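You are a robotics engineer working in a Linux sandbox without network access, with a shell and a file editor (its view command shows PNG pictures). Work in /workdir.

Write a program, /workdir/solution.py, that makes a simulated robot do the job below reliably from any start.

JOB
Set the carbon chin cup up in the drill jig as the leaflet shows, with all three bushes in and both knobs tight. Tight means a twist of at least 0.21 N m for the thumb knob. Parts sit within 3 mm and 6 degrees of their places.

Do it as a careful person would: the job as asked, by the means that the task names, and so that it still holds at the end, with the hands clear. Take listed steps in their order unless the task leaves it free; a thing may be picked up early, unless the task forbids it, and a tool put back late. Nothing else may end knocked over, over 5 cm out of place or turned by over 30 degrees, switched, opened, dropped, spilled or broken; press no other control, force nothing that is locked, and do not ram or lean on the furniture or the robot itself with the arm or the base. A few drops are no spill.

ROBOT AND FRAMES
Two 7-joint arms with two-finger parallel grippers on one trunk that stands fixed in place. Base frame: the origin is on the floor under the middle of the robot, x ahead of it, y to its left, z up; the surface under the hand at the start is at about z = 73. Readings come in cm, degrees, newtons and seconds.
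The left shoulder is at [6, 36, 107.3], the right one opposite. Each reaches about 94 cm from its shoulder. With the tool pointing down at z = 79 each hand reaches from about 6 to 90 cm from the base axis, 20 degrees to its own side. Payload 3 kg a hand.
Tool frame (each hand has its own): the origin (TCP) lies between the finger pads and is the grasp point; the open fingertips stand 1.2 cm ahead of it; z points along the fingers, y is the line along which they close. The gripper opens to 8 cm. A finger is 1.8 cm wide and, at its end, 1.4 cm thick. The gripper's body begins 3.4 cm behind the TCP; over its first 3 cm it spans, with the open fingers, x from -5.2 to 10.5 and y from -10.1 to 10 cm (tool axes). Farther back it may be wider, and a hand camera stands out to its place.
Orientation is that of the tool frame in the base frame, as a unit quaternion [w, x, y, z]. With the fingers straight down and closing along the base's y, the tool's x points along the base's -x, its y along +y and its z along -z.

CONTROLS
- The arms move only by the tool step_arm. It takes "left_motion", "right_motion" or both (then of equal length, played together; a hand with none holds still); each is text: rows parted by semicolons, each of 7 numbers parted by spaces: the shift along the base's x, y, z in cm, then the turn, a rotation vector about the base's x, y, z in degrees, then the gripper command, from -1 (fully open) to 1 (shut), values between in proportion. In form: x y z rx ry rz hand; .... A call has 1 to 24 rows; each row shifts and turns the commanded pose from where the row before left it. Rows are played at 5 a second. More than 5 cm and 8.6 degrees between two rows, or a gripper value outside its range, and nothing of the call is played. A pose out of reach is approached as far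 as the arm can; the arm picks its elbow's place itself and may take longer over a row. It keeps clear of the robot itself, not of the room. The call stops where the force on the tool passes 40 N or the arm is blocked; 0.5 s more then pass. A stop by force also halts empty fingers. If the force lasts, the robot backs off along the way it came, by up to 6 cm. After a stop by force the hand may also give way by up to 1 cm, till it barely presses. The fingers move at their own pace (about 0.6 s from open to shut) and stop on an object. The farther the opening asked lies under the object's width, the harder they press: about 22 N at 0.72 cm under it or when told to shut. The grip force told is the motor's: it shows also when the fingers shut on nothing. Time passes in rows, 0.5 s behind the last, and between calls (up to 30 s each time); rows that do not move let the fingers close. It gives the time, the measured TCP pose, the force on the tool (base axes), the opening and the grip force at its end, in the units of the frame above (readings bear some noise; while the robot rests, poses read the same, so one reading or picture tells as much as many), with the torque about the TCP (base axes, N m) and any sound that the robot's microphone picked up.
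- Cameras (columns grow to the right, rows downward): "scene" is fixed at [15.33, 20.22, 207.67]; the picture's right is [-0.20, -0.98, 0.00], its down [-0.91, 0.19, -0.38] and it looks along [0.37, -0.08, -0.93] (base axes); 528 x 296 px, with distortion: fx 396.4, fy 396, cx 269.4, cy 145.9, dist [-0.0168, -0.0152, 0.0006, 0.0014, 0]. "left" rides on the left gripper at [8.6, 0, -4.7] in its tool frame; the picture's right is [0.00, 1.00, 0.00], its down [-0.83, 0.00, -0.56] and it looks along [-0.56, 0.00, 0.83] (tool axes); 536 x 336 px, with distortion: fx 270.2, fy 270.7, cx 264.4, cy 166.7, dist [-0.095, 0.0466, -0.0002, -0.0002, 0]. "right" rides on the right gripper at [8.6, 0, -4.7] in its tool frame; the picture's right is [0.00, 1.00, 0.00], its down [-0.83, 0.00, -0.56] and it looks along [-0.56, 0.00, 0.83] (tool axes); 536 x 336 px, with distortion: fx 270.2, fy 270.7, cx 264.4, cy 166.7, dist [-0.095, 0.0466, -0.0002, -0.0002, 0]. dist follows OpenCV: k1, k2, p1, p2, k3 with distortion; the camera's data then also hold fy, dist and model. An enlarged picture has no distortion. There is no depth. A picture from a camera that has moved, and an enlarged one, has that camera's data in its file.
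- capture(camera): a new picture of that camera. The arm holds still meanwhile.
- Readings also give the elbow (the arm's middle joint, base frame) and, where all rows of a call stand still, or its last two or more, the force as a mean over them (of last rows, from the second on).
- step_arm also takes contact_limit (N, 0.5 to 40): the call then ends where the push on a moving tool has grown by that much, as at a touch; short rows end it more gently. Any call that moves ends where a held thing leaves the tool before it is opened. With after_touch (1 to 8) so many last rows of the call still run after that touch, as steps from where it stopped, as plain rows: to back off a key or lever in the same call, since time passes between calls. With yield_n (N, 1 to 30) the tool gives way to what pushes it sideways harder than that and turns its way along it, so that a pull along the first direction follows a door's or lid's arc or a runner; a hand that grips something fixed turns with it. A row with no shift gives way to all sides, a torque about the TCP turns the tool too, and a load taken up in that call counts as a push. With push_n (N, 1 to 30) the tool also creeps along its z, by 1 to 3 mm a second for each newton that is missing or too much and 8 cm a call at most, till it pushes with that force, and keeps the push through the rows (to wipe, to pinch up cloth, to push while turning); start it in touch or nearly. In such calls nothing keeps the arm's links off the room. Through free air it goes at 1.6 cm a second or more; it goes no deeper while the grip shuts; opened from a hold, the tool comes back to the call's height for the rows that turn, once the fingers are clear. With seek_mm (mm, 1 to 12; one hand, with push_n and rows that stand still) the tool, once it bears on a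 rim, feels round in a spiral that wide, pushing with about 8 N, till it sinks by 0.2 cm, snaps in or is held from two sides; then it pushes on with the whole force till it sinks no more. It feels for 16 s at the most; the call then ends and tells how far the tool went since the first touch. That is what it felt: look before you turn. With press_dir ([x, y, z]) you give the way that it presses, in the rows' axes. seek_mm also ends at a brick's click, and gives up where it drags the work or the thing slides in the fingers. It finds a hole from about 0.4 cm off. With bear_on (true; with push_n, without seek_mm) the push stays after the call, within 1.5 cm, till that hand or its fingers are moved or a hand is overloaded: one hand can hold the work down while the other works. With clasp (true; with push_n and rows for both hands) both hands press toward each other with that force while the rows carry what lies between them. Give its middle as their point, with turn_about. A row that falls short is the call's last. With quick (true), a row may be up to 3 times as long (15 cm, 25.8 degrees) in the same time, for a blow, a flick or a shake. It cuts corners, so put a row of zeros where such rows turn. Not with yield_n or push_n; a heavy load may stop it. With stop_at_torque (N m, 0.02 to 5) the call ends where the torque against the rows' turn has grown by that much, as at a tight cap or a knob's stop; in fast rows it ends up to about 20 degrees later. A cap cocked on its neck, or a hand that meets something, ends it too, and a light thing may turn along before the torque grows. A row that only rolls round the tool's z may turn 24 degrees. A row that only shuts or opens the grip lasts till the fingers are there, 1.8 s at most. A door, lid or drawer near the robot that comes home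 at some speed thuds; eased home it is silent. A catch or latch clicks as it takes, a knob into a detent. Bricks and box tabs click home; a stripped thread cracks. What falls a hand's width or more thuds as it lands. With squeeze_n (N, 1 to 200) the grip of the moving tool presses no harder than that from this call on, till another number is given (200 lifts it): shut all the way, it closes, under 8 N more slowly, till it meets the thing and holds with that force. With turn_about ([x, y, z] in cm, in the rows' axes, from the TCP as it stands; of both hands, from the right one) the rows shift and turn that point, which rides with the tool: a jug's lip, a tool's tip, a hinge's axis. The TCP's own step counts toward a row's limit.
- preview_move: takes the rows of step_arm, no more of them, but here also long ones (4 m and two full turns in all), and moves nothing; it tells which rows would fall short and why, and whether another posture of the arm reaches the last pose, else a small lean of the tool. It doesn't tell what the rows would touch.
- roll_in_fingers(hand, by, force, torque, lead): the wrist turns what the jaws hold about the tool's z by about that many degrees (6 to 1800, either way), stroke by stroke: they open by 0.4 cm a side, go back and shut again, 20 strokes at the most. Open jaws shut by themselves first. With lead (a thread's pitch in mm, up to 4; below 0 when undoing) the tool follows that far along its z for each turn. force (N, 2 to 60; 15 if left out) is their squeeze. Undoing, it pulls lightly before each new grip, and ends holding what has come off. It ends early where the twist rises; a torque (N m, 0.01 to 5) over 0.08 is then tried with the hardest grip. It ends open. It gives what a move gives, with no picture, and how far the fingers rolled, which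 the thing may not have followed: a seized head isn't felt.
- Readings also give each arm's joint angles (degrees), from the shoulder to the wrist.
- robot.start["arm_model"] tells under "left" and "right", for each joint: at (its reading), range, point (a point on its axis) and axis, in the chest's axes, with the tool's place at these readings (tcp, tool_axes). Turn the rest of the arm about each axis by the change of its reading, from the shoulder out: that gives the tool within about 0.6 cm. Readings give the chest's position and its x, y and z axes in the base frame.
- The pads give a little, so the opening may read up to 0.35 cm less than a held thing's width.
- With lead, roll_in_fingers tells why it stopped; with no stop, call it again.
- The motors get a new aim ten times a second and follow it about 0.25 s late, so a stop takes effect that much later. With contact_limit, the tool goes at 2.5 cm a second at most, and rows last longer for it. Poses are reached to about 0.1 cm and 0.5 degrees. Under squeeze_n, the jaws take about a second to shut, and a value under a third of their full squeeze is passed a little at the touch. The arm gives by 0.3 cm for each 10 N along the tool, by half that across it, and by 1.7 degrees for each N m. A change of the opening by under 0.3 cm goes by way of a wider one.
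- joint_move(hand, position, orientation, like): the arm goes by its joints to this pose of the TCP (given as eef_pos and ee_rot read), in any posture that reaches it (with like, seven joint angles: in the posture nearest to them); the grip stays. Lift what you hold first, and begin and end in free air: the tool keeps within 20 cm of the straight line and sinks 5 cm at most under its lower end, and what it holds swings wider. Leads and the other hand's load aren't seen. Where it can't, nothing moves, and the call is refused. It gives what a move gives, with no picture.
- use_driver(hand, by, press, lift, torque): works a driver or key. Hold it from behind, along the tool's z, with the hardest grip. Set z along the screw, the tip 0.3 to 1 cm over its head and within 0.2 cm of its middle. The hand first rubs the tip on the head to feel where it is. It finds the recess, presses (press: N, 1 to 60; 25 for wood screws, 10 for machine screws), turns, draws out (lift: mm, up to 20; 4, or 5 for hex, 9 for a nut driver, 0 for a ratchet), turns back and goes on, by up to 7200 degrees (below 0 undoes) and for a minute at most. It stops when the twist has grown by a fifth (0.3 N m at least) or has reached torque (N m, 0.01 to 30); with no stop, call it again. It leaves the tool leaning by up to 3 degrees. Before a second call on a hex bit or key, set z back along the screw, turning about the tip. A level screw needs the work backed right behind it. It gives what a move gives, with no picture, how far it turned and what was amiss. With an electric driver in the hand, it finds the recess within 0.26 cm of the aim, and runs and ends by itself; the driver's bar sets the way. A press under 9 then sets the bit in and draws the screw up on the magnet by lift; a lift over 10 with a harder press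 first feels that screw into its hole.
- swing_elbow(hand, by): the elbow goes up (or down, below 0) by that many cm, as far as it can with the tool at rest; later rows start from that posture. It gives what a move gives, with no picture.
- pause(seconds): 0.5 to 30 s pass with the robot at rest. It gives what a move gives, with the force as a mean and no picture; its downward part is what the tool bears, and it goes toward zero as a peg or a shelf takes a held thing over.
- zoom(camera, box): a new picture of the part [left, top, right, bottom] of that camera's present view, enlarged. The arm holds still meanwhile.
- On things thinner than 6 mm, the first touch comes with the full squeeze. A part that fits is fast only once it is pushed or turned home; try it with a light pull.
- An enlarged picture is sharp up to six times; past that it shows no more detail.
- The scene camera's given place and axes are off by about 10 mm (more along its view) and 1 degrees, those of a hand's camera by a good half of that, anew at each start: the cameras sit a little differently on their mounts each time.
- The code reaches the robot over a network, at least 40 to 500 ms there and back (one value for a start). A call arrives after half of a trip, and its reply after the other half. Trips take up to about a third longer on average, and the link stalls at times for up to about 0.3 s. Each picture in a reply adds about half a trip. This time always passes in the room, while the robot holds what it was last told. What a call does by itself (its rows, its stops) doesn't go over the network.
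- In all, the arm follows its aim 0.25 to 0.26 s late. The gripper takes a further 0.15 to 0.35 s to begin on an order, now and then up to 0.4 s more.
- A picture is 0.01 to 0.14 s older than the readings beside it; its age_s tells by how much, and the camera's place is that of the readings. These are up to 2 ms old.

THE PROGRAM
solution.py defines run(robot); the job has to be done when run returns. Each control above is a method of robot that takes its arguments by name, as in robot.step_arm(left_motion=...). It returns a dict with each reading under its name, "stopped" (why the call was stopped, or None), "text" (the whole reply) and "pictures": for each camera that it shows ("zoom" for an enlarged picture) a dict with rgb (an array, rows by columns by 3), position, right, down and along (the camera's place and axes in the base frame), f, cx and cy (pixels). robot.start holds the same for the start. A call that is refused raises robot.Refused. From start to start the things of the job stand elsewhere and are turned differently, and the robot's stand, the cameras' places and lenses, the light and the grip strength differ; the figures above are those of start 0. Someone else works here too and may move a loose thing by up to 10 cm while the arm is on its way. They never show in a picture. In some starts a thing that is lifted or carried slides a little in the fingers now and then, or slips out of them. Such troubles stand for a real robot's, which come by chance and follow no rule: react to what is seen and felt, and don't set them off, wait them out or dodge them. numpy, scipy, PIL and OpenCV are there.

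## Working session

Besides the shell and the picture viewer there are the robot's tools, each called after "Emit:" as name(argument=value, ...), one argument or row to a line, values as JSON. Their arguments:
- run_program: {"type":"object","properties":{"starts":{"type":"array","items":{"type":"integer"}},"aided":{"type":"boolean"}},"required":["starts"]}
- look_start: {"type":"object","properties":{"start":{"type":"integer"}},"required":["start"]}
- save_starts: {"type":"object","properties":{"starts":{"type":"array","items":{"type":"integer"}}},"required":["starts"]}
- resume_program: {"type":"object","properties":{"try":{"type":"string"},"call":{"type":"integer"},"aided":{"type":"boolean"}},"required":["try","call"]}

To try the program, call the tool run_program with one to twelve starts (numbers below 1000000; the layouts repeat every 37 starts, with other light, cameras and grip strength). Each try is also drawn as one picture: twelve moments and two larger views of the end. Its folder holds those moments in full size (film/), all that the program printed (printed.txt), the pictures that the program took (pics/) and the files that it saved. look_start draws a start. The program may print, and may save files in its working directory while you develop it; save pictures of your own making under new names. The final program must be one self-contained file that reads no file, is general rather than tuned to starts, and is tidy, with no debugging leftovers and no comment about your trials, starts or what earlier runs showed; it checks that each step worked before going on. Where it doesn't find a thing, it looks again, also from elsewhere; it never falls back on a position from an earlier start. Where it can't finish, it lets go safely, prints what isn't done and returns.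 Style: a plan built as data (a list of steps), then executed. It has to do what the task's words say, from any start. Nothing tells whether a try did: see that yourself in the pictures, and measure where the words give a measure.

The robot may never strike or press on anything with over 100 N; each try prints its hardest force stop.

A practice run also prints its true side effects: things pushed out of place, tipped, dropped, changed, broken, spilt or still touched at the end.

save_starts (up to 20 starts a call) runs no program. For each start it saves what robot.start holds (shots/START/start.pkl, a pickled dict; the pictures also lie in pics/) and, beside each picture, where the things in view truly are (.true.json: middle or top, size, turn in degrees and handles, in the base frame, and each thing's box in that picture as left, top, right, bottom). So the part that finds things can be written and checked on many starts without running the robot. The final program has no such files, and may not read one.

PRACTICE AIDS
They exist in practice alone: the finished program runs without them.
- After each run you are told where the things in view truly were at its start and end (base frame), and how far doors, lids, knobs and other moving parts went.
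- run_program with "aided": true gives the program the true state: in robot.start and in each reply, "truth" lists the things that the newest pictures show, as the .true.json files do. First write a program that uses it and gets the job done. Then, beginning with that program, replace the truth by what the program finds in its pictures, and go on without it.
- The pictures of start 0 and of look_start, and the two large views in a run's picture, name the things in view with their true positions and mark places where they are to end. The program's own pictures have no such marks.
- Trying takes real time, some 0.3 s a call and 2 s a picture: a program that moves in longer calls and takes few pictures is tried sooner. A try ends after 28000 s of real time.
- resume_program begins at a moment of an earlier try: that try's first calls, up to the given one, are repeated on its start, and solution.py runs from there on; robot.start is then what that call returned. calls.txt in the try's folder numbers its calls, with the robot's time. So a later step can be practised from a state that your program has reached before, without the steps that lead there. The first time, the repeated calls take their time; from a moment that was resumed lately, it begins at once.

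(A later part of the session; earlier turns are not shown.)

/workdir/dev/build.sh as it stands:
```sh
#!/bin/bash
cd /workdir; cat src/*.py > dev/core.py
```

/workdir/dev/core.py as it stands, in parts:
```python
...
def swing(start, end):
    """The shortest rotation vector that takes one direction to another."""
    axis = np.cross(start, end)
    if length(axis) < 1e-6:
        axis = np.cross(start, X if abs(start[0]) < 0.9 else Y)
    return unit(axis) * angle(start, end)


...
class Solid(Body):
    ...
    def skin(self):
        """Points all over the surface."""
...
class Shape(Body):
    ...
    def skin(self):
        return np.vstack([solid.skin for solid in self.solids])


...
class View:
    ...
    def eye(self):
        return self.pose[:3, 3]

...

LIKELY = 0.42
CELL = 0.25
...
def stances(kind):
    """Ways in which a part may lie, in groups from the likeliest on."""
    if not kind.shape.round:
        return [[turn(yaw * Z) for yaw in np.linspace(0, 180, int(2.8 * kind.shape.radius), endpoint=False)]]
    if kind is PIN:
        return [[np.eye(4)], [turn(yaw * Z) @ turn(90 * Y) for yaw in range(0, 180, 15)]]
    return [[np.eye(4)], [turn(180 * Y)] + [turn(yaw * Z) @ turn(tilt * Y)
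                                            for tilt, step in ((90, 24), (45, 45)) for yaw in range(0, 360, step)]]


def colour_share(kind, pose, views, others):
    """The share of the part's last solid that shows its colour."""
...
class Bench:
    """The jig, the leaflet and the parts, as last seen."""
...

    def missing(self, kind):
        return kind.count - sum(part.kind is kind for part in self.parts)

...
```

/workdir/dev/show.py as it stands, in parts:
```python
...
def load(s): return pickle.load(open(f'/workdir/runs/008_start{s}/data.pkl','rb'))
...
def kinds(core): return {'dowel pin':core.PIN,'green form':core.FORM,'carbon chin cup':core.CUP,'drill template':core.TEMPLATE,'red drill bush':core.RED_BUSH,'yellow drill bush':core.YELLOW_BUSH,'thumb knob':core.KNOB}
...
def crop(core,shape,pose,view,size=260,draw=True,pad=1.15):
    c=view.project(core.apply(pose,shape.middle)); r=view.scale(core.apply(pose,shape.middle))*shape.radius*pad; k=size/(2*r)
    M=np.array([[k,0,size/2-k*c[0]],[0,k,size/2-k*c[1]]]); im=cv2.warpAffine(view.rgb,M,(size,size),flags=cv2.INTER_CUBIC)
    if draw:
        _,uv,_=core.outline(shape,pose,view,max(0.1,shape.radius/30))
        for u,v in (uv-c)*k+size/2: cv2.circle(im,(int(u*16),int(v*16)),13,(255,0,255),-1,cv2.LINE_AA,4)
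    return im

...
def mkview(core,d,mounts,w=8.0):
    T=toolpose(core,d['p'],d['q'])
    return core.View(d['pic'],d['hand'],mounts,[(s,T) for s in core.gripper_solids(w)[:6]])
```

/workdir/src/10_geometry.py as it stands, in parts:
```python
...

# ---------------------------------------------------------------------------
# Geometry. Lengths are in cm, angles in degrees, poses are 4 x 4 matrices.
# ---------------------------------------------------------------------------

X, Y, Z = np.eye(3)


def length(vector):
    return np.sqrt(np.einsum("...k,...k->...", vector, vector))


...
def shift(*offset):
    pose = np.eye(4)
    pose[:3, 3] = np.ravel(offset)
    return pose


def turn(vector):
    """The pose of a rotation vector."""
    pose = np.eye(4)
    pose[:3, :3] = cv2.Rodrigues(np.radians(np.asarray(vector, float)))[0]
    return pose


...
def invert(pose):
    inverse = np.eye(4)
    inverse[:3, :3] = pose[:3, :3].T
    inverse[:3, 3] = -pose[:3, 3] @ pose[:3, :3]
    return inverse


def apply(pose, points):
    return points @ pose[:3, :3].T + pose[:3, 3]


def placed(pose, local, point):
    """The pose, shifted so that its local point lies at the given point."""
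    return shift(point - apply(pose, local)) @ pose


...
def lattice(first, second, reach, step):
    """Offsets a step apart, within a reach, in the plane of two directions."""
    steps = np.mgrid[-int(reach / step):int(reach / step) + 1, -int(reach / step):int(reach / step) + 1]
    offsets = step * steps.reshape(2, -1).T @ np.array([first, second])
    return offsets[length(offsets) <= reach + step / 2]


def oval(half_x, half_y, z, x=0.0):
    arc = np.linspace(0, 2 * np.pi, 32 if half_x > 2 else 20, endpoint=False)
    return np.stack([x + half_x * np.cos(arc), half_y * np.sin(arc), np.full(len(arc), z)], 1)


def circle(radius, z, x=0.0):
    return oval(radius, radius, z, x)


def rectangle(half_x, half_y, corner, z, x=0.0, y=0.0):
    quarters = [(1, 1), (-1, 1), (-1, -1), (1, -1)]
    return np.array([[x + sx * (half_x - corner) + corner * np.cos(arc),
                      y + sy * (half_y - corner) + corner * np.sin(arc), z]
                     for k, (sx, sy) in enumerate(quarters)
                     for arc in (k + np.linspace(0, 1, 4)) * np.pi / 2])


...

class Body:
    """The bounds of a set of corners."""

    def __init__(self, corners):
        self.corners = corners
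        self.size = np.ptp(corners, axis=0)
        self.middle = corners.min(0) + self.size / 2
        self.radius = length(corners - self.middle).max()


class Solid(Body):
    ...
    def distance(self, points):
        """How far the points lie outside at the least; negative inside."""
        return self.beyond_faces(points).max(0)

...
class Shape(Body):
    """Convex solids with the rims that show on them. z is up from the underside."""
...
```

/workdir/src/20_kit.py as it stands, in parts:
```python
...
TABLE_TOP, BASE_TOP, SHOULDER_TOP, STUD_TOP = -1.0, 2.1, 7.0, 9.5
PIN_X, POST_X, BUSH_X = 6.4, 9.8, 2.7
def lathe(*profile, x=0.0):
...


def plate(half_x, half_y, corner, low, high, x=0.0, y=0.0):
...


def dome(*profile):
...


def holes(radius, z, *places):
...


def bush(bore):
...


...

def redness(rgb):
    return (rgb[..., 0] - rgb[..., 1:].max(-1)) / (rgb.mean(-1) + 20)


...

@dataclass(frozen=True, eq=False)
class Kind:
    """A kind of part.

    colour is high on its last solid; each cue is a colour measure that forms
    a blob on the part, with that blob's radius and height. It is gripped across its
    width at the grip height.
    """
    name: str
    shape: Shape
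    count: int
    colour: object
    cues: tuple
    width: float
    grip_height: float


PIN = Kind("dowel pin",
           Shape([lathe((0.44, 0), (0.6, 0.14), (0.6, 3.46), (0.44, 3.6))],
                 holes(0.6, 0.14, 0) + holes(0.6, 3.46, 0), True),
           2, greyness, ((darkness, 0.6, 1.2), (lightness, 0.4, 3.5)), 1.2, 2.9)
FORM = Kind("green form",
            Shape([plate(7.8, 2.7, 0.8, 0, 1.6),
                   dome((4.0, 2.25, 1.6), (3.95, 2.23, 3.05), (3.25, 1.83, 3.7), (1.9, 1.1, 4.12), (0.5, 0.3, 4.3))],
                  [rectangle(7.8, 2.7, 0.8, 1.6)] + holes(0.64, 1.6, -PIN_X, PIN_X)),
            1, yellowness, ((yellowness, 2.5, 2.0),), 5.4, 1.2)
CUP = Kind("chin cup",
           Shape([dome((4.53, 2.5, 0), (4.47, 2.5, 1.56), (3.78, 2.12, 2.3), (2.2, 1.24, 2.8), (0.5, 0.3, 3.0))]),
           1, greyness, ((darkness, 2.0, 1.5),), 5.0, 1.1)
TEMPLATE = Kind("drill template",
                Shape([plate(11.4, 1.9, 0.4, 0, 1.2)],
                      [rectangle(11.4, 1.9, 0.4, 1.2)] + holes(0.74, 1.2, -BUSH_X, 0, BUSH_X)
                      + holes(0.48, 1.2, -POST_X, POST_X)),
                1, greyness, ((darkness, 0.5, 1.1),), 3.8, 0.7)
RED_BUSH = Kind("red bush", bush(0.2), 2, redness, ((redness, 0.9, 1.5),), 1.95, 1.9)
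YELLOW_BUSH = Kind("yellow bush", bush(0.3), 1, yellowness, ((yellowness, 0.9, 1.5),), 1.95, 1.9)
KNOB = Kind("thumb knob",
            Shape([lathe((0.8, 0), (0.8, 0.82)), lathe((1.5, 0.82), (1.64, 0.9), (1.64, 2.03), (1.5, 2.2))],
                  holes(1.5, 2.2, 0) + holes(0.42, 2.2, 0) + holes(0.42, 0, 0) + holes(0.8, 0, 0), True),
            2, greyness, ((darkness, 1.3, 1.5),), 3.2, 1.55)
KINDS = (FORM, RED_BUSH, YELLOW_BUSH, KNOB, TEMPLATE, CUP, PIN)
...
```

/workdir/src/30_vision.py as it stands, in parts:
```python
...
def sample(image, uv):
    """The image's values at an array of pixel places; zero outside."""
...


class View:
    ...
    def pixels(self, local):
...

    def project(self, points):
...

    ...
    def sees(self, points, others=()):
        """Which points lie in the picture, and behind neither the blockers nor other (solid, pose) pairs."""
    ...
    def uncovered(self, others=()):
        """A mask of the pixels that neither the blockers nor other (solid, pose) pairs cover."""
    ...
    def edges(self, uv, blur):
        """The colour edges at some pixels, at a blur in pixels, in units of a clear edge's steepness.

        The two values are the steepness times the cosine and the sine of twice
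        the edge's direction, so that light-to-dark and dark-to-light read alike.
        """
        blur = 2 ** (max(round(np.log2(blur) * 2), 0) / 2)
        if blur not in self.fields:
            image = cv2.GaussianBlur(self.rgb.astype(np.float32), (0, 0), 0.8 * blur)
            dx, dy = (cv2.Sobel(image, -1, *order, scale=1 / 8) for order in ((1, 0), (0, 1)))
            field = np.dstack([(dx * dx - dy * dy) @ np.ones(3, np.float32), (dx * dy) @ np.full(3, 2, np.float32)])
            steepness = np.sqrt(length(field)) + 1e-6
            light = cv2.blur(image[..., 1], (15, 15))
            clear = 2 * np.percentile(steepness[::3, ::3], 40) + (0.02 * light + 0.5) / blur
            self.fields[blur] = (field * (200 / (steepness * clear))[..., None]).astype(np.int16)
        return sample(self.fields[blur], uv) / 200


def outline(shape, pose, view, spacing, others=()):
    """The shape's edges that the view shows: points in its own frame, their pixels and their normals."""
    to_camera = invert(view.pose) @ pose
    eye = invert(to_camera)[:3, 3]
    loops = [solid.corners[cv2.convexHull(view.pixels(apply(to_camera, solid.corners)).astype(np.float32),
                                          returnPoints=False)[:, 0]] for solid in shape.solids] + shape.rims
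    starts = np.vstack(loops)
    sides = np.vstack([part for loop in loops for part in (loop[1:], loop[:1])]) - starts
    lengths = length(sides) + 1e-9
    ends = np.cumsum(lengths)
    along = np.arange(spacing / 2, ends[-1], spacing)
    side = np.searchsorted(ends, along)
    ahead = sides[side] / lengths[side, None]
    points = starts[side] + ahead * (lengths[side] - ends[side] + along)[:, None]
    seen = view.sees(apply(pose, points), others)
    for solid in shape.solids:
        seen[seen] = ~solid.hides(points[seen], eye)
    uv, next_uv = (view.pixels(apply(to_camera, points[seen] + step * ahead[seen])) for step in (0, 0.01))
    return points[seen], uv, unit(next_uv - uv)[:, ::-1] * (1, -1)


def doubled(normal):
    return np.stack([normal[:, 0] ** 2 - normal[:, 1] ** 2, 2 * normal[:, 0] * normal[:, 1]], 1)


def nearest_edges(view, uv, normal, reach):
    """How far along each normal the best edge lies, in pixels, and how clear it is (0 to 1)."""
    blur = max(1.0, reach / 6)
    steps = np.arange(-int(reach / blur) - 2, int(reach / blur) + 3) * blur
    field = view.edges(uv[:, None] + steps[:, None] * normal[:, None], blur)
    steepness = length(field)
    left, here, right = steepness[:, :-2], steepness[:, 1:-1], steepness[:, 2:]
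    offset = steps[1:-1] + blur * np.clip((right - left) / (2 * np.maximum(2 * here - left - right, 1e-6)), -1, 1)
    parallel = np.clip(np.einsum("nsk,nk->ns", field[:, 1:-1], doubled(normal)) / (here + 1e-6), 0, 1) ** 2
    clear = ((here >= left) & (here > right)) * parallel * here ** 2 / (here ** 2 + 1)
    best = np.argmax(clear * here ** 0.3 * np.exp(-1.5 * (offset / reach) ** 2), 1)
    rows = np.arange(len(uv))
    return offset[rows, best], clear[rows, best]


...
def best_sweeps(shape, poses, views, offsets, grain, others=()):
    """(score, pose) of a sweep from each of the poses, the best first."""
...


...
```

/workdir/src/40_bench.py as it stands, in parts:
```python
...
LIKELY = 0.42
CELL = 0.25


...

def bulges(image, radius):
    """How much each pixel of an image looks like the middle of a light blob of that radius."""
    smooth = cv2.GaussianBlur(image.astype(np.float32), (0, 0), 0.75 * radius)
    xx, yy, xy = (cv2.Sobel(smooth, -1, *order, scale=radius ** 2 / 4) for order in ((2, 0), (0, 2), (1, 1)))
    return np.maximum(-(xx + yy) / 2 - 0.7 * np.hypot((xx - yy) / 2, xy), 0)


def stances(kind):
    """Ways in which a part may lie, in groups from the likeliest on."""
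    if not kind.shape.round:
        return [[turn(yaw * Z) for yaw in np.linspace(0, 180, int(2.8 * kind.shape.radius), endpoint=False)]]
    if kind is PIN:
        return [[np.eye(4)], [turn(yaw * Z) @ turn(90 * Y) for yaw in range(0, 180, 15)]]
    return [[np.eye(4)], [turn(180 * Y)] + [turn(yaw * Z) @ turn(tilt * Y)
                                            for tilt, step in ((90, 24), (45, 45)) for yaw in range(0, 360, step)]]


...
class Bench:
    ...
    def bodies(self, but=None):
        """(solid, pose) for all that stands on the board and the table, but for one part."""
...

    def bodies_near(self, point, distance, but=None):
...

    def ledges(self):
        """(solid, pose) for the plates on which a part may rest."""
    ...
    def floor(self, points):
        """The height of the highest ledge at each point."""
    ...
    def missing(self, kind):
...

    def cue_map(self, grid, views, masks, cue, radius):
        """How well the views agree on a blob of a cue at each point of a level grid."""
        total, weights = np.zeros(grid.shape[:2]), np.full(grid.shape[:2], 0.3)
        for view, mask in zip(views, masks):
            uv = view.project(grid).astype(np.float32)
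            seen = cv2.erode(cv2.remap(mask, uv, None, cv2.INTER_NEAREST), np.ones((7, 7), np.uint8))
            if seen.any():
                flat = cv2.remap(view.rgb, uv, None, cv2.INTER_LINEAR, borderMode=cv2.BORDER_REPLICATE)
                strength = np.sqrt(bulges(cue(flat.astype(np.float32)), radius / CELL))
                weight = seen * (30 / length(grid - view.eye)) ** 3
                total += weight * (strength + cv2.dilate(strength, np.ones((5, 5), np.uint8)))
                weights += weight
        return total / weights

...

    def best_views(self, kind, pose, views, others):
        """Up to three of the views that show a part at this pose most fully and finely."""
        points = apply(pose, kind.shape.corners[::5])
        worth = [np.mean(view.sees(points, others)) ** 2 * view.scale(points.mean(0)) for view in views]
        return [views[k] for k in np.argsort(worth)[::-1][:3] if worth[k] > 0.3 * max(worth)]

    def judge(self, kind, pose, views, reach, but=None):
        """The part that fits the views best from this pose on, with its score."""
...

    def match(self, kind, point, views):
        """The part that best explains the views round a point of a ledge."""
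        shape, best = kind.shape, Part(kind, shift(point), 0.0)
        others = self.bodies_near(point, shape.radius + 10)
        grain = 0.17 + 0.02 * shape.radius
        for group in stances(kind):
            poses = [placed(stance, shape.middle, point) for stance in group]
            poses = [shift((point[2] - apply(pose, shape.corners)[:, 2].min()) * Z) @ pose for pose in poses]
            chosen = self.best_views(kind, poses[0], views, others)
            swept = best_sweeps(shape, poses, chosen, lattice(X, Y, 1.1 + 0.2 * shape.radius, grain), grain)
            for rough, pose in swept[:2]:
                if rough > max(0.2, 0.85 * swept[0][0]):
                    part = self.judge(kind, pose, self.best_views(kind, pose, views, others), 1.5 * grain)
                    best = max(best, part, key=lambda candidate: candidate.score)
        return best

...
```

View /workdir/pics/a.png

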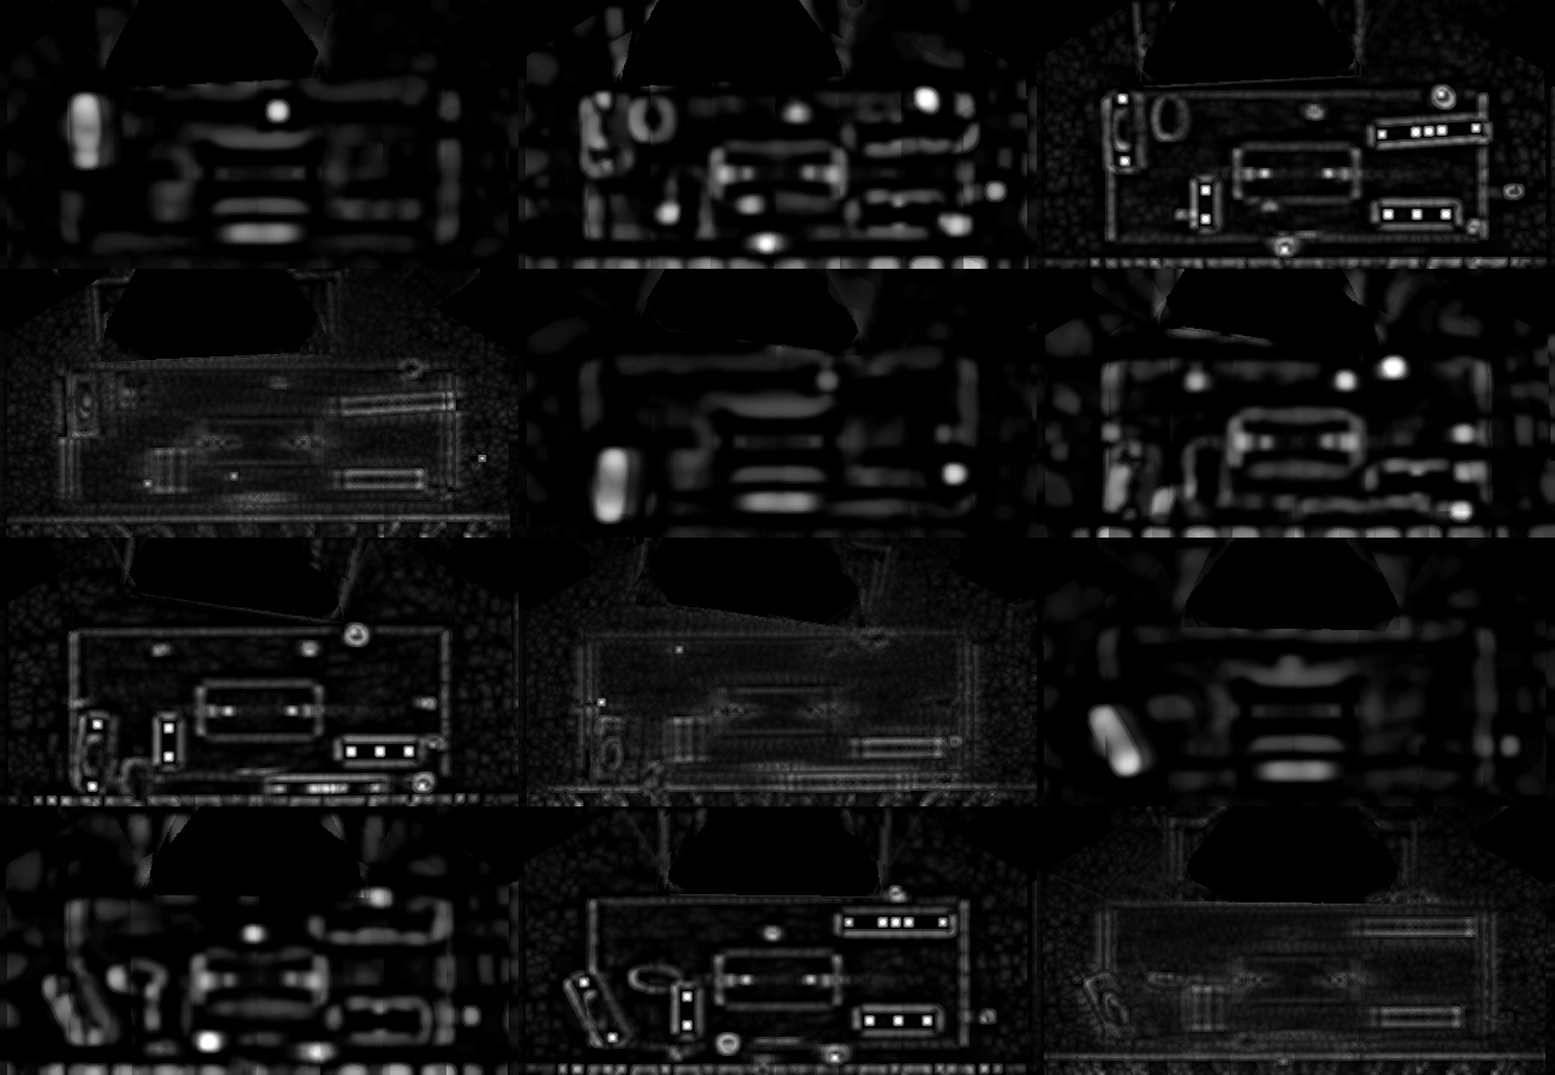

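```bash
cd /workdir && python3 - <<'E'
k=open('/workdir/src/20_kit.py').read()
a=k.index('@dataclass(frozen=True, eq=False)\nclass Kind'); b=k.index('# ----',a)
k=k[:a]+'''@dataclass(frozen=True, eq=False)
class Kind:
    """A kind of part.

    colour is high on its last solid, and its cues give it away from above.
    It is gripped across its width at the grip height.
    """
    name: str
    count: int
    shape: Shape
    colour: object
    cues: tuple
    width: float
    grip_height: float


FORM_RIMS = [rectangle(7.8, 2.7, 0.8, 1.6)] + holes(0.64, 1.6, -PIN_X, PIN_X)
TEMPLATE_RIMS = [rectangle(11.4, 1.9, 0.4, 1.2)] + holes(0.74, 1.2, -BUSH_X, 0, BUSH_X) + holes(0.48, 1.2, -POST_X, POST_X)

PIN = Kind("dowel pin", 2,
           Shape([lathe((0.44, 0), (0.6, 0.14), (0.6, 3.46), (0.44, 3.6))],
                 holes(0.6, 0.14, 0) + holes(0.6, 3.46, 0), True),
           greyness, (Blob(darkness, 0.6, 1.0), Blob(lightness, 0.4, 3.5), Rims([rectangle(1.8, 0.65, 0.2, 0.6)])),
           1.2, 2.9)
FORM = Kind("green form", 1,
            Shape([plate(7.8, 2.7, 0.8, 0, 1.6),
                   dome((4.0, 2.25, 1.6), (3.95, 2.23, 3.05), (3.25, 1.83, 3.7), (1.9, 1.1, 4.12), (0.5, 0.3, 4.3))],
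                  FORM_RIMS),
            yellowness, (Rims(FORM_RIMS),), 5.4, 1.2)
CUP = Kind("chin cup", 1,
           Shape([dome((4.53, 2.5, 0), (4.47, 2.5, 1.56), (3.78, 2.12, 2.3), (2.2, 1.24, 2.8), (0.5, 0.3, 3.0))]),
           greyness, (Rims([oval(4.7, 2.7, 1.0)]),), 5.0, 1.1)
TEMPLATE = Kind("drill template", 1, Shape([plate(11.4, 1.9, 0.4, 0, 1.2)], TEMPLATE_RIMS),
                greyness, (Rims(TEMPLATE_RIMS),), 3.8, 0.7)
RED_BUSH = Kind("red bush", 2, bush(0.2), redness, (Blob(redness, 0.9, 1.4),), 1.95, 1.9)
YELLOW_BUSH = Kind("yellow bush", 1, bush(0.3), yellowness, (Blob(yellowness, 0.9, 1.4),), 1.95, 1.9)
KNOB = Kind("thumb knob", 2,
            Shape([lathe((0.8, 0), (0.8, 0.82)), lathe((1.5, 0.82), (1.64, 0.9), (1.64, 2.03), (1.5, 2.2))],
                  holes(1.5, 2.2, 0) + holes(0.42, 2.2, 0) + holes(0.42, 0, 0) + holes(0.8, 0, 0), True),
            greyness, (Blob(darkness, 1.3, 1.5),), 3.2, 1.55)
KINDS = (FORM, RED_BUSH, YELLOW_BUSH, KNOB, TEMPLATE, CUP, PIN)


'''+k[b:]
a=k.index('def redness'); b=k.index('@dataclass(frozen=True, eq=False)\nclass Kind')
cols=k[a:b]; k=k[:a]+k[b:]
open('/workdir/src/20_kit.py','w').write(k)
open('/workdir/src/15_cues.py','w').write('''# ---------------------------------------------------------------------------
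# Cues: what gives a part away in a picture laid flat on a level grid
# ---------------------------------------------------------------------------

CELL = 0.25


'''+cols+'''def edge_field(rgb, blur):
    """The colour edges at a blur in pixels, in units of a clear edge's steepness.

    The two channels are the steepness times the cosine and the sine of twice
    the edge's direction, so that light-to-dark and dark-to-light read alike.
    """
    image = cv2.GaussianBlur(rgb.astype(np.float32), (0, 0), 0.8 * blur)
    dx, dy = (cv2.Sobel(image, -1, *order, scale=1 / 8) for order in ((1, 0), (0, 1)))
    field = np.dstack([(dx * dx - dy * dy) @ np.ones(3, np.float32), (dx * dy) @ np.full(3, 2, np.float32)])
    steepness = np.sqrt(length(field)) + 1e-6
    light = cv2.blur(image[..., 1], (15, 15))
    clear = 2 * np.percentile(steepness[::3, ::3], 40) + (0.02 * light + 0.5) / blur
    return field / (steepness * clear)[..., None]


def doubled(normal):
    return np.stack([normal[:, 0] ** 2 - normal[:, 1] ** 2, 2 * normal[:, 0] * normal[:, 1]], 1)


class Blob:
    """A spot that is high in some colour measure."""

    def __init__(self, colour, radius, height):
        self.colour, self.radius, self.height = colour, radius, height

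    def feature(self, flat):
        radius = self.radius / CELL
        smooth = cv2.GaussianBlur(self.colour(flat.astype(np.float32)), (0, 0), 0.75 * radius)
        xx, yy, xy = (cv2.Sobel(smooth, -1, *order, scale=radius ** 2 / 4) for order in ((2, 0), (0, 2), (1, 1)))
        bulge = np.sqrt(np.maximum(-(xx + yy) / 2 - 0.7 * np.hypot((xx - yy) / 2, xy), 0))
        return (bulge + cv2.dilate(bulge, np.ones((5, 5), np.uint8)))[..., None]

    def strength(self, feature):
        return feature[..., 0]


class Rims:
    """Level loops of edges, turned any way."""

    def __init__(self, loops):
        self.points, self.ahead = along_loops(loops, CELL)
        self.radius, self.height = length(self.points[:, :2]).max(), self.points[0, 2]

    def feature(self, flat):
        field = edge_field(flat, 1.2)
        return field / np.hypot(length(field), 1.5)[..., None]

    def strength(self, feature):
        half, best = int(self.radius / CELL) + 1, 0
        for yaw in np.linspace(0, 180, int(2.8 * self.radius) + 4, endpoint=False):
            columns, rows, _ = np.round(apply(turn(yaw * Z), self.points) / CELL).astype(int).T + half
            kernel = np.zeros((2 * half + 1, 2 * half + 1, 2), np.float32)
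            kernel[rows, columns] = -doubled(apply(turn(yaw * Z), self.ahead)) / len(rows)
            best = np.maximum(best, sum(cv2.filter2D(feature[..., k], -1, kernel[..., k]) for k in (0, 1)))
        return best


''')
g=open('/workdir/src/10_geometry.py').read()
g=g.replace('''class Body:''','''def along_loops(loops, spacing):
    """Evenly spaced points along closed loops, and the loops' directions there."""
    starts = np.vstack(loops)
    sides = np.vstack([part for loop in loops for part in (loop[1:], loop[:1])]) - starts
    lengths = length(sides) + 1e-9
    ends = np.cumsum(lengths)
    along = np.arange(spacing / 2, ends[-1], spacing)
    side = np.searchsorted(ends, along)
    ahead = sides[side] / lengths[side, None]
    return starts[side] + ahead * (lengths[side] - ends[side] + along)[:, None], ahead


class Body:''')
open('/workdir/src/10_geometry.py','w').write(g)
s=open('/workdir/src/30_vision.py').read()
a=s.index('        """The colour edges at some pixels'); b=s.index("        return sample(self.fields[blur]")
s=s[:a]+'''        """The edge field at some pixels."""
        blur = 2 ** (max(round(np.log2(blur) * 2), 0) / 2)
        if blur not in self.fields:
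            self.fields[blur] = (200 * edge_field(self.rgb, blur)).astype(np.int16)
'''+s[b:]
a=s.index("    starts = np.vstack(loops)"); b=s.index("    seen = view.sees(apply(pose, points), others)")
s=s[:a]+"    points, ahead = along_loops(loops, spacing)\n"+s[b:]
a=s.index("def doubled"); b=s.index("def nearest_edges"); s=s[:a]+s[b:]
open('/workdir/src/30_vision.py','w').write(s)

s=open('/workdir/src/40_bench.py').read()
s=s.replace("CELL = 0.25\n","")
a=s.index("def bulges"); b=s.index("def stances"); s=s[:a]+s[b:]
a=s.index("    def cue_map"); b=s.index("    def best_views")
s=s[:a]+'''    def cue_peaks(self, cue, ledge, pose, views, masks):
        """(strength, point) where the views agree on a cue over a ledge, and nothing known explains it."""
        (x0, y0, _), (x1, y1, top) = ledge.corners.min(0), ledge.corners.max(0)
        y, x = np.mgrid[y0 - 4:y1 + 4:CELL, x0 - 4:x1 + 4:CELL]
        grid = apply(pose, np.dstack([x, y, np.full_like(x, top + cue.height)])).astype(np.float32)
        total, weights = 0, 0.3
        for view, mask in zip(views, masks):
            uv = view.project(grid).astype(np.float32)
            seen = cv2.erode(cv2.remap(mask, uv, None, cv2.INTER_NEAREST), np.ones((7, 7), np.uint8))
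            if seen.any():
                flat = cv2.remap(view.rgb, uv, None, cv2.INTER_LINEAR, borderMode=cv2.BORDER_REPLICATE)
                weight = (seen * (30 / length(grid - view.eye)) ** 3).astype(np.float32)[..., None]
                total, weights = total + weight * cue.feature(flat), weights + weight
        if np.isscalar(total):
            return []
        strength = cue.strength(total / weights) * ((x > x0 - 1) & (x < x1 + 1) & (y > y0 - 1) & (y < y1 + 1))
        peaks = (strength > 0.1) & (strength == ndimage.maximum_filter(strength, 9))
        points, strengths = grid[peaks].astype(float), strength[peaks]
        keep = np.min([self.floor(points + offset) for offset in circle(1, 0)[::5]], 0) < points[:, 2] - cue.height + 0.3
        for solid, where in self.bodies():
            keep &= solid.distance(apply(invert(where), points)) > 0.35
        return list(zip(strengths[keep], points[keep] - cue.height * Z))

    def seeds(self, kind, views):
        """Points of the ledges where a part of the kind may rest, the likeliest first."""
        masks, ranked = [view.uncovered(self.leaflet) for view in views], []
        for cue in kind.cues:
            peaks = [peak for ledge in self.ledges() for peak in self.cue_peaks(cue, *ledge, views, masks)]
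            ranked += enumerate(point for _, point in sorted(peaks, key=lambda peak: -peak[0]))
        return [point for _, point in sorted(ranked, key=lambda pair: pair[0])]

'''+s[b:]
a=s.index("    def match(self")
s=s[:a]+'''    def guesses(self, kind, point, group, views):
        """(score, pose) for each of a group of stances, where it suits the views best near a point of a ledge."""
        shape, grain = kind.shape, 0.17 + 0.02 * kind.shape.radius
        poses = [placed(stance, shape.middle, point) for stance in group]
        poses = [shift((point[2] - apply(pose, shape.corners)[:, 2].min()) * Z) @ pose for pose in poses]
        views = self.best_views(kind, poses[0], views)
        return best_sweeps(shape, poses, views, lattice(X, Y, 1.3, grain), grain)

    def find(self, kind, views):
        """Add the missing parts of a kind that the views show."""
        seeds, wanted, found = self.seeds(kind, views), self.missing(kind), []
        for group in stances(kind):
            guesses = [guess for point in seeds[:(3 + 2 * wanted) * len(kind.cues) * (3 if len(group) == 1 else 1)]
                       for guess in self.guesses(kind, point, group, views)[:2]]
            for rough, pose in sorted(guesses, key=lambda guess: -guess[0])[:3 + 3 * wanted]:
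                if rough > 0.2:
                    found.append(self.judge(kind, pose, self.best_views(kind, pose, views), 0.3 + 0.03 * kind.shape.radius))
        found.sort(key=lambda part: -part.score)
        found = [part for k, part in enumerate(found) if part.score > LIKELY and all(
            length(part.middle - other.middle) > kind.width for other in found[:k])]
        self.parts += found[:wanted]
        return found, len(seeds)


'''
s=s.replace('''    def best_views(self, kind, pose, views, others):''','''    def best_views(self, kind, pose, views):''').replace('''        worth = [np.mean''','''        others = self.bodies_near(points.mean(0), kind.shape.radius + 8)
        worth = [np.mean''')
open('/workdir/src/40_bench.py','w').write(s)
E
dev/build.sh; export OMP_NUM_THREADS=1 OPENBLAS_NUM_THREADS=1; (python3 dev/t_find.py 2,3,4,7,8,9 & python3 dev/t_find.py 11,13,14,15,17,18; wait)
```

```text
11 | form 0.79 n264 | red 0.75 0.73 n171 | yel 0.68 n165 | knob 0.58 0.54 n225 | template 0.75 0.49/e57.0 0.48/e21.6 n246 | cup 0.58 n192 | pin 0.59 0.58 n1281  26.9s
 2 | form 0.82 n286 | red 0.74 0.66 n180 | yel 0.73 n187 | knob 0.64 0.58 n234 | template 0.81 0.52/e29.9/t9:0 n282 | cup 0.65 n205 | pin 0.59 0.51 n1349  30.0s
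13 | form 0.78 n261 | red 0.70 0.54 n179 | yel 0.72 n186 | knob 0.66 0.65 n224 | template 0.51/e35.7 0.50/e39.2 0.45/e27.1 n285 | cup 0.61 n201 | pin 0.60 0.49 n1268  26.8s
 3 | form 0.76 n313 | red 0.69 0.65 n182 | yel 0.49 n175 | knob 0.64 0.63 n241 | template 0.77 0.48/e37.8 n308 | cup 0.52 n219 | pin 0.59 0.57 n1316  25.6s
 4 | form 0.78 n271 | red 0.73 0.71 n180 | yel 0.72 n180 | knob 0.66 0.66 n242 | template 0.50/e26.5 0.49/e36.2 0.48/e61.7 0.46/e26.7 n261 | cup 0.51 n189 | pin 0.64 0.44 n1304  26.2s
14 | form 0.75 n302 | red 0.70 0.69 n185 | yel 0.70 n173 | knob 0.63 0.62 n240 | template 0.76 0.51/e48.1/t9:0 n265 | cup 0.60 n219 | pin 0.67 0.58 n1306  28.3s
15 | form 0.78 n266 | red 0.70 0.62 n190 | yel  MISS n199 | knob 0.66 0.60 n208 | template 0.81 0.48/e28.3 0.46/e20.5/t8:0 n274 | cup 0.56 n199 | pin 0.68 0.67 n1254  27.1s
 7 | form 0.85 n258 | red 0.73 0.70 n165 | yel 0.66 n174 | knob 0.64 0.59 n233 | template 0.80 0.51/e53.5 n283 | cup 0.68 n215 | pin 0.69 0.62 n1344  29.2s
17 | form 0.77 n308 | red 0.76 0.68 n179 | yel 0.64 n169 | knob 0.61 0.56 0.52/e19.9/t91:0 n234 | template 0.89 0.44/e14.8 n287 | cup 0.71 n199 | pin 0.70 0.52 n1275  27.3s
 8 | form 0.78 n281 | red 0.75 0.67 n180 | yel 0.69 n173 | knob 0.66 0.65 n222 | template 0.79 0.43/e25.4 n282 | cup 0.54/t2:18 n190 | pin 0.68 0.58 n1351  26.1s
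 9 | form 0.78 n282 | red 0.77 0.70 n186 | yel 0.66 n173 | knob 0.63 0.62 0.58/e20.1/t56:6 n239 | template 0.76 0.50/e6.7 n269 | cup  MISS n186 | pin 0.66 MISS n1310  29.0s
18 | form  MISS n300 | red 0.75 0.74 n193 | yel 0.63 n201 | knob 0.59 0.55 n210 | template 0.72 0.50/e48.2 0.45/e31.9 0.44/e23.8/t12:0 n278 | cup 0.62 n221 | pin 0.59 0.58 0.43/e42.7/t88:0 n1264  30.1s
```

```bash
cd /workdir && cat > dev/t_seed.py <<'E'
import sys,time; sys.path.insert(0,'/workdir/dev')
from show import *; import core; from core import *
np.set_printoptions(precision=2,suppress=True,linewidth=200)
cal=pickle.load(open('/workdir/dev/cal.pkl','rb')); KN={v:k for k,v in kinds(core).items()}
ims=[]
for a in sys.argv[1:]:
    s,kn=a.split(':'); s=int(s)
    D=load(s); jig,mounts=cal[s]
    V=[mkview(core,d,mounts) for d in D['data'] if d['tag'] in('survey',)]
    b=Bench(jig); l=D['truth']['drill jig leaflet'][0]
    b.leaflet=[(LEAFLET.solids[0],placed(turn((l['yaw']+180)*Z),LEAFLET.middle,np.array(l['centre'])))]
    k=getattr(core,kn); S=np.array(b.seeds(k,V))
    for t in D['truth'][KN[k]]:
        d=length(S[:,:2]-t['centre'][:2]); i=int(np.argmax(d<1.5))
        g=max((b.guesses(k,S[i],gr,V)[0] for gr in stances(k)),key=lambda g:g[0]); W=b.best_views(k,g[1],V); p=b.judge(k,g[1],W,.3+.03*k.shape.radius)
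        print(s,kn,t['centre'],t['tilt'],'rank',i,'d %.1f'%d[i],'z',S[i][2].round(1),'rough %.2f score %.2f col %.2f'%(g[0],p.score,colour_share(k,p.pose,W,[])),p.middle-t['centre'],'%.0f'%p.tilt)
        ims+=[crop(core,k.shape,p.pose,v,260) for v in (W*3)[:3]]
grid(ims,'/workdir/pics/a.png',6)
E
python3 dev/t_seed.py 13:TEMPLATE 4:TEMPLATE 9:CUP 18:FORM 15:YELLOW_BUSH 3:YELLOW_BUSH 9:PIN 4:PIN 8:CUP 4:CUP
```

```text
13 TEMPLATE [78.1, -33.6, 74.4] 8 rank 8 d 0.8 z 73.0 rough 0.58 score 0.44 col 1.00 [ 0.37  0.14 -0.38] 6
4 TEMPLATE [82.4, -29.2, 74.6] 5 rank 9 d 0.9 z 73.0 rough 0.52 score 0.43 col 1.00 [-0.19  0.46 -0.65] 1
9 CUP [44.4, 22.5, 75.4] 12 rank 15 d 0.5 z 73.1 rough 0.45 score 0.39 col 1.00 [ 0.2   0.01 -0.56] 10
18 FORM [68.3, 56.5, 75.8] 14 rank 0 d 0.3 z 72.9 rough 0.64 score 0.34 col 1.00 [ 0.12 -0.38 -0.82] 3
15 YELLOW_BUSH [56.2, -41.2, 74.3] 180 rank 5 d 0.9 z 73.0 rough 0.55 score 0.40 col 0.66 [-0.23 -0.03 -0.45] 82
3 YELLOW_BUSH [52.0, -11.1, 73.9] 90 rank 0 d 0.8 z 73.0 rough 0.50 score 0.49 col 0.98 [-0.07  0.01  0.04] 93
9 PIN [61.3, 33.9, 75.8] 0 rank 1 d 0.2 z 74.1 rough 0.54 score 0.40 col 1.00 [ 0.07 -0.28  0.21] 2
9 PIN [72.3, 17.7, 75.8] 0 rank 4 d 0.3 z 74.1 rough 0.65 score 0.66 col 1.00 [ 0.   -0.02  0.07] 1
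4 PIN [55.1, 29.6, 75.8] 0 rank 1 d 0.3 z 74.0 rough 0.61 score 0.64 col 1.00 [-0.01  0.03 -0.01] 1
4 PIN [56.3, 18.6, 75.8] 0 rank 25 d 0.2 z 74.0 rough 0.36 score 0.25 col 1.00 [-1.28 -0.38 -1.21] 97
8 CUP [53.6, 8.2, 75.2] 18 rank 0 d 0.2 z 73.0 rough 0.61 score 0.54 col 1.00 [ 0.17  0.   -0.17] 3
4 CUP [48.2, 4.7, 75.2] 15 rank 0 d 0.3 z 73.0 rough 0.51 score 0.40 col 1.00 [ 0.21 -0.1  -0.32] 12
```

View /workdir/pics/a.png

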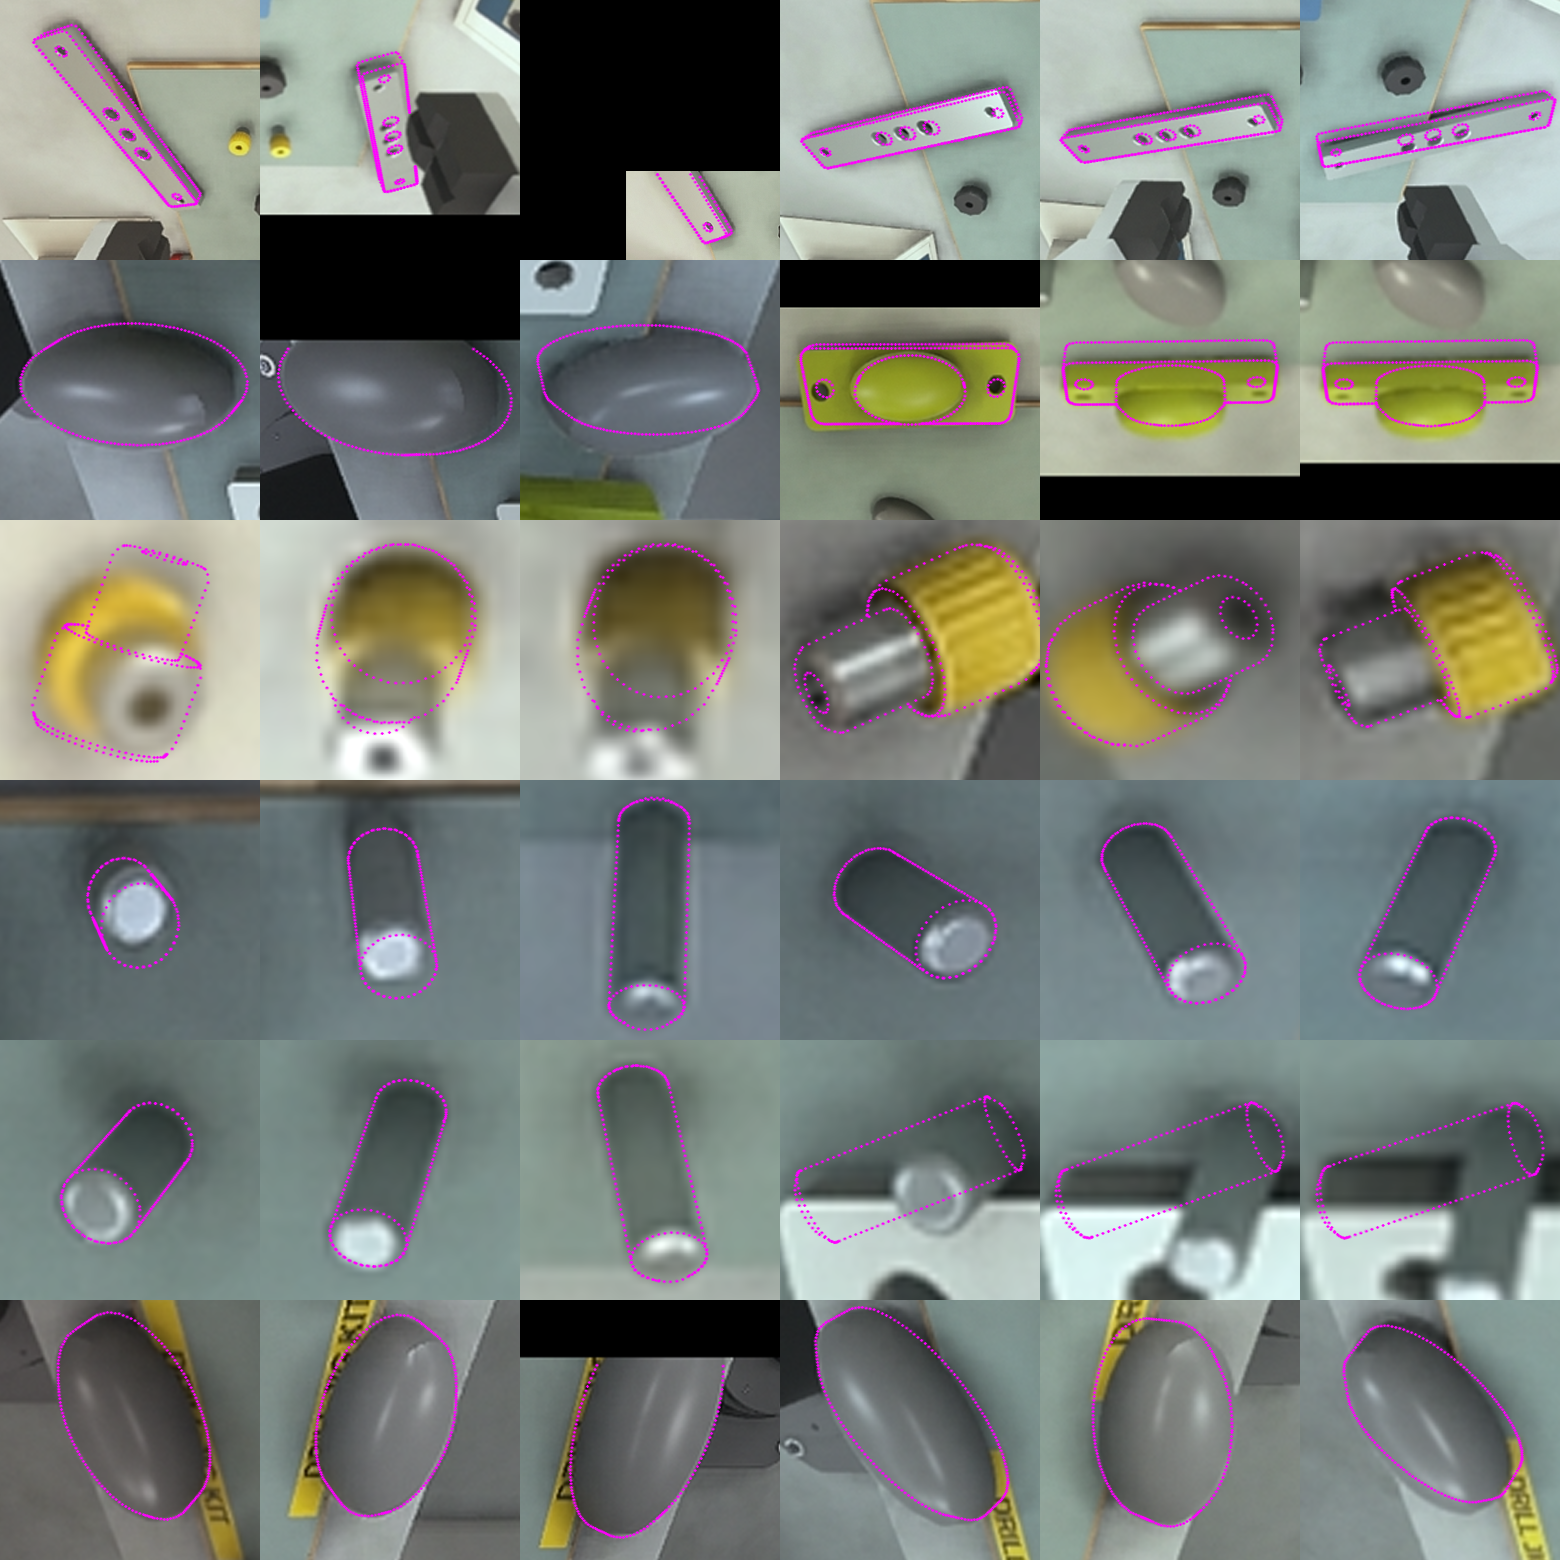

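```bash
cd /workdir && python3 - <<'E'
k=open('/workdir/src/20_kit.py').read()
k=k.replace("holes(0.6, 0.14, 0) + holes(0.6, 3.46, 0), True)","holes(0.6, 0.14, 0) + holes(0.6, 3.46, 0) + holes(0.44, 0, 0) + holes(0.44, 3.6, 0), True)")
k=k.replace("greyness, (Rims(TEMPLATE_RIMS),)","greyness, (Rims(TEMPLATE_RIMS[1:]),)")
open('/workdir/src/20_kit.py','w').write(k)
s=open('/workdir/src/40_bench.py').read()
s=s.replace('''    return [[np.eye(4)], [turn(180 * Y)] + [turn(yaw * Z) @ turn(tilt * Y)
                                            for tilt, step in ((90, 24), (45, 45)) for yaw in range(0, 360, step)]]''','''    return [[np.eye(4)], [turn(180 * Y)],
            [turn(yaw * Z) @ turn(tilt * Y) for tilt, step in ((90, 24), (45, 45)) for yaw in range(0, 360, step)]]''')
s=s.replace('''    def missing(self''','''    def propped(self, shape, pose):
        """The pose of a long part, tilted as it would lie with some of its underside on the board's edge."""
        points = apply(pose, shape.skin[shape.skin[:, 2] < 0.01])
        heights = np.clip(self.floor(points) - pose[2, 3], 0, -TABLE_TOP)
        if np.ptp(heights) < 0.5:
            return pose
        props = np.column_stack([(points - pose[:3, 3])[:, :2], heights])
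        planes = ConvexHull(np.vstack([props, -Z])).equations
        planes = planes[planes[:, 2] > 0.5]
        plane = planes[np.argmax(planes[:, 3] / planes[:, 2])]
        return placed(turn(swing(Z, plane[:3])) @ pose, np.zeros(3), pose[:3, 3] - plane[3] / plane[2] * Z)

    def missing(self''')
s=s.replace('''        views = self.best_views(kind, poses[0], views)
''','''        poses = poses if shape.round else [self.propped(shape, pose) for pose in poses]
        views = self.best_views(kind, poses[0], views)
''')
s=s.replace("seeds[:(3 + 2 * wanted) * len(kind.cues) * (3 if len(group) == 1 else 1)]","seeds[:kind.tries // (1 if group is groups[0] else 3)]").replace("        for group in stances(kind):\n","        groups = stances(kind)\n        for group in groups:\n").replace("LIKELY = 0.42","LIKELY = 0.36")
open('/workdir/src/40_bench.py','w').write(s)
k=open('/workdir/src/20_kit.py').read()
k=k.replace("    width: float\n","    tries: int\n    width: float\n").replace("           1.2, 2.9)","           45, 1.2, 2.9)").replace("), 5.4, 1.2)","), 6, 5.4, 1.2)").replace("), 5.0, 1.1)","), 20, 5.0, 1.1)").replace("), 3.8, 0.7)","), 6, 3.8, 0.7)").replace("), 1.95, 1.9)","), 12, 1.95, 1.9)").replace("), 3.2, 1.55)","), 15, 3.2, 1.55)")
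open('/workdir/src/20_kit.py','w').write(k)
E
dev/build.sh; export OMP_NUM_THREADS=1 OPENBLAS_NUM_THREADS=1; (python3 dev/t_find.py 2,3,4,7,8,9 & python3 dev/t_find.py 11,13,14,15,17,18; wait);  python3 -m cProfile -s cumtime dev/t_find.py 8 | grep core.py | head -24 | cut -c1-150
```

```text
 2 | form 0.82 n286 | red 0.74 0.66 n180 | yel 0.73 n187 | knob 0.64 0.58 n234 | template 0.81 n332 | cup 0.65 n205 | pin 0.58 0.51 0.38/e24.1/t98:0 n1349  35.2s
11 | form 0.79 n264 | red 0.75 0.73 n171 | yel 0.68 n165 | knob 0.58 0.54 n225 | template 0.75 n295 | cup 0.61 n192 | pin 0.59 0.59 0.43/e28.7/t103:0 n1282  36.2s
 3 | form 0.76 n313 | red 0.69 0.65 n182 | yel 0.49 n175 | knob 0.64 0.63 n241 | template 0.77 n355 | cup 0.52 n219 | pin 0.57 0.54 0.36/e40.5/t97:0 n1316  33.1s
13 | form 0.78 n261 | red 0.70 0.54 n179 | yel 0.72 n186 | knob 0.66 0.65 n224 | template 0.65 n309 | cup 0.61 n203 | pin 0.60 0.52 n1273  32.5s
14 | form 0.75 n302 | red 0.70 0.69 n185 | yel 0.70 n173 | knob 0.63 0.62 n240 | template 0.76 n325 | cup 0.60 n219 | pin 0.65 0.57 0.39/e25.1/t101:0 n1306  32.6s
 4 | form 0.78 n271 | red 0.73 0.71 n180 | yel 0.72 n180 | knob 0.66 0.66 n242 | template 0.70 n299 | cup 0.57 n184 | pin 0.64 0.45 n1299  33.1s
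15 | form 0.78 n266 | red 0.70 0.62 n190 | yel 0.46 0.36/e38.1/t52:180 n199 | knob 0.66 0.60 n207 | template 0.81 n301 | cup 0.56 n199 | pin 0.65 0.64 n1251  35.3s
 7 | form 0.85 n258 | red 0.73 0.70 n165 | yel 0.66 n174 | knob 0.64 0.59 n233 | template 0.80 n301 | cup 0.68 0.37/e40.6/t9:0 n215 | pin 0.66 0.65 n1344  35.6s
 8 | form 0.78 n281 | red 0.75 0.67 n180 | yel 0.69 n173 | knob 0.66 0.65 n222 | template 0.79 n310 | cup 0.58 n190 | pin 0.67 0.59 0.42/e39.1/t103:0 n1353  32.1s
17 | form 0.77 n308 | red 0.76 0.68 n179 | yel 0.64 n169 | knob 0.61 0.56 0.52/e22.6/t91:0 n234 | template 0.89 n311 | cup 0.71 n199 | pin 0.66 0.53 0.37/e1.4/t82:0 n1275  34.5s
18 | form 0.69 n300 | red 0.75 0.74 n190 | yel 0.63 n192 | knob 0.59 0.55 n201 | template 0.72 n321 | cup 0.62 0.59/e18.6 n213 | pin 0.62 0.57 0.38/e10.1/t97:0 0.36/e10.9/t91:0 n1230  32.5s
 9 | form 0.78 n282 | red 0.77 0.70 n186 | yel 0.66 n173 | knob 0.63 0.62 0.58/e20.1/t56:6 n239 | template 0.78 0.50/e6.7 0.48/e12.5 n274 | cup 0.55 n186 | pin 0.63 0.44 n1294  33.1s
        7    0.005    0.001   34.158    4.880 core.py:747(find)
      157    0.020    0.000   13.901    0.089 core.py:738(guesses)
        7    0.018    0.003   11.794    1.685 core.py:710(seeds)
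       45    0.891    0.020   11.232    0.250 core.py:687(cue_peaks)
      157    0.001    0.000   11.197    0.071 core.py:559(best_sweeps)
     1323    0.008    0.000   11.191    0.008 core.py:561(<genexpr>)
     1166    1.367    0.001   11.183    0.010 core.py:545(sweep)
     5416    0.662    0.000    8.864    0.002 core.py:468(outline)
       79    0.005    0.000    7.922    0.100 core.py:725(judge)
       79    0.085    0.001    7.597    0.096 core.py:529(fit)
     1932    0.137    0.000    6.019    0.003 core.py:500(__init__)
       20    0.084    0.004    5.161    0.258 core.py:264(strength)
     1260    0.009    0.000    4.849    0.004 core.py:270(<genexpr>)
     8013    1.349    0.000    4.213    0.001 core.py:438(sees)
    12617    1.544    0.000    2.814    0.000 core.py:153(hides)
    33563    2.729    0.000    2.729    0.000 core.py:419(pixels)
   145455    2.565    0.000    2.565    0.000 core.py:69(apply)
     5416    0.208    0.000    2.352    0.000 core.py:460(edges)
     8700    0.046    0.000    2.332    0.000 core.py:422(project)
    33170    0.454    0.000    1.811    0.000 core.py:17(length)
      236    0.034    0.000    1.762    0.007 core.py:718(best_views)
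     1932    0.692    0.000    1.741    0.001 core.py:482(nearest_edges)
      220    0.643    0.003    1.733    0.008 core.py:217(edge_field)
      590    0.228    0.000    1.344    0.002 core.py:672(propped)
```

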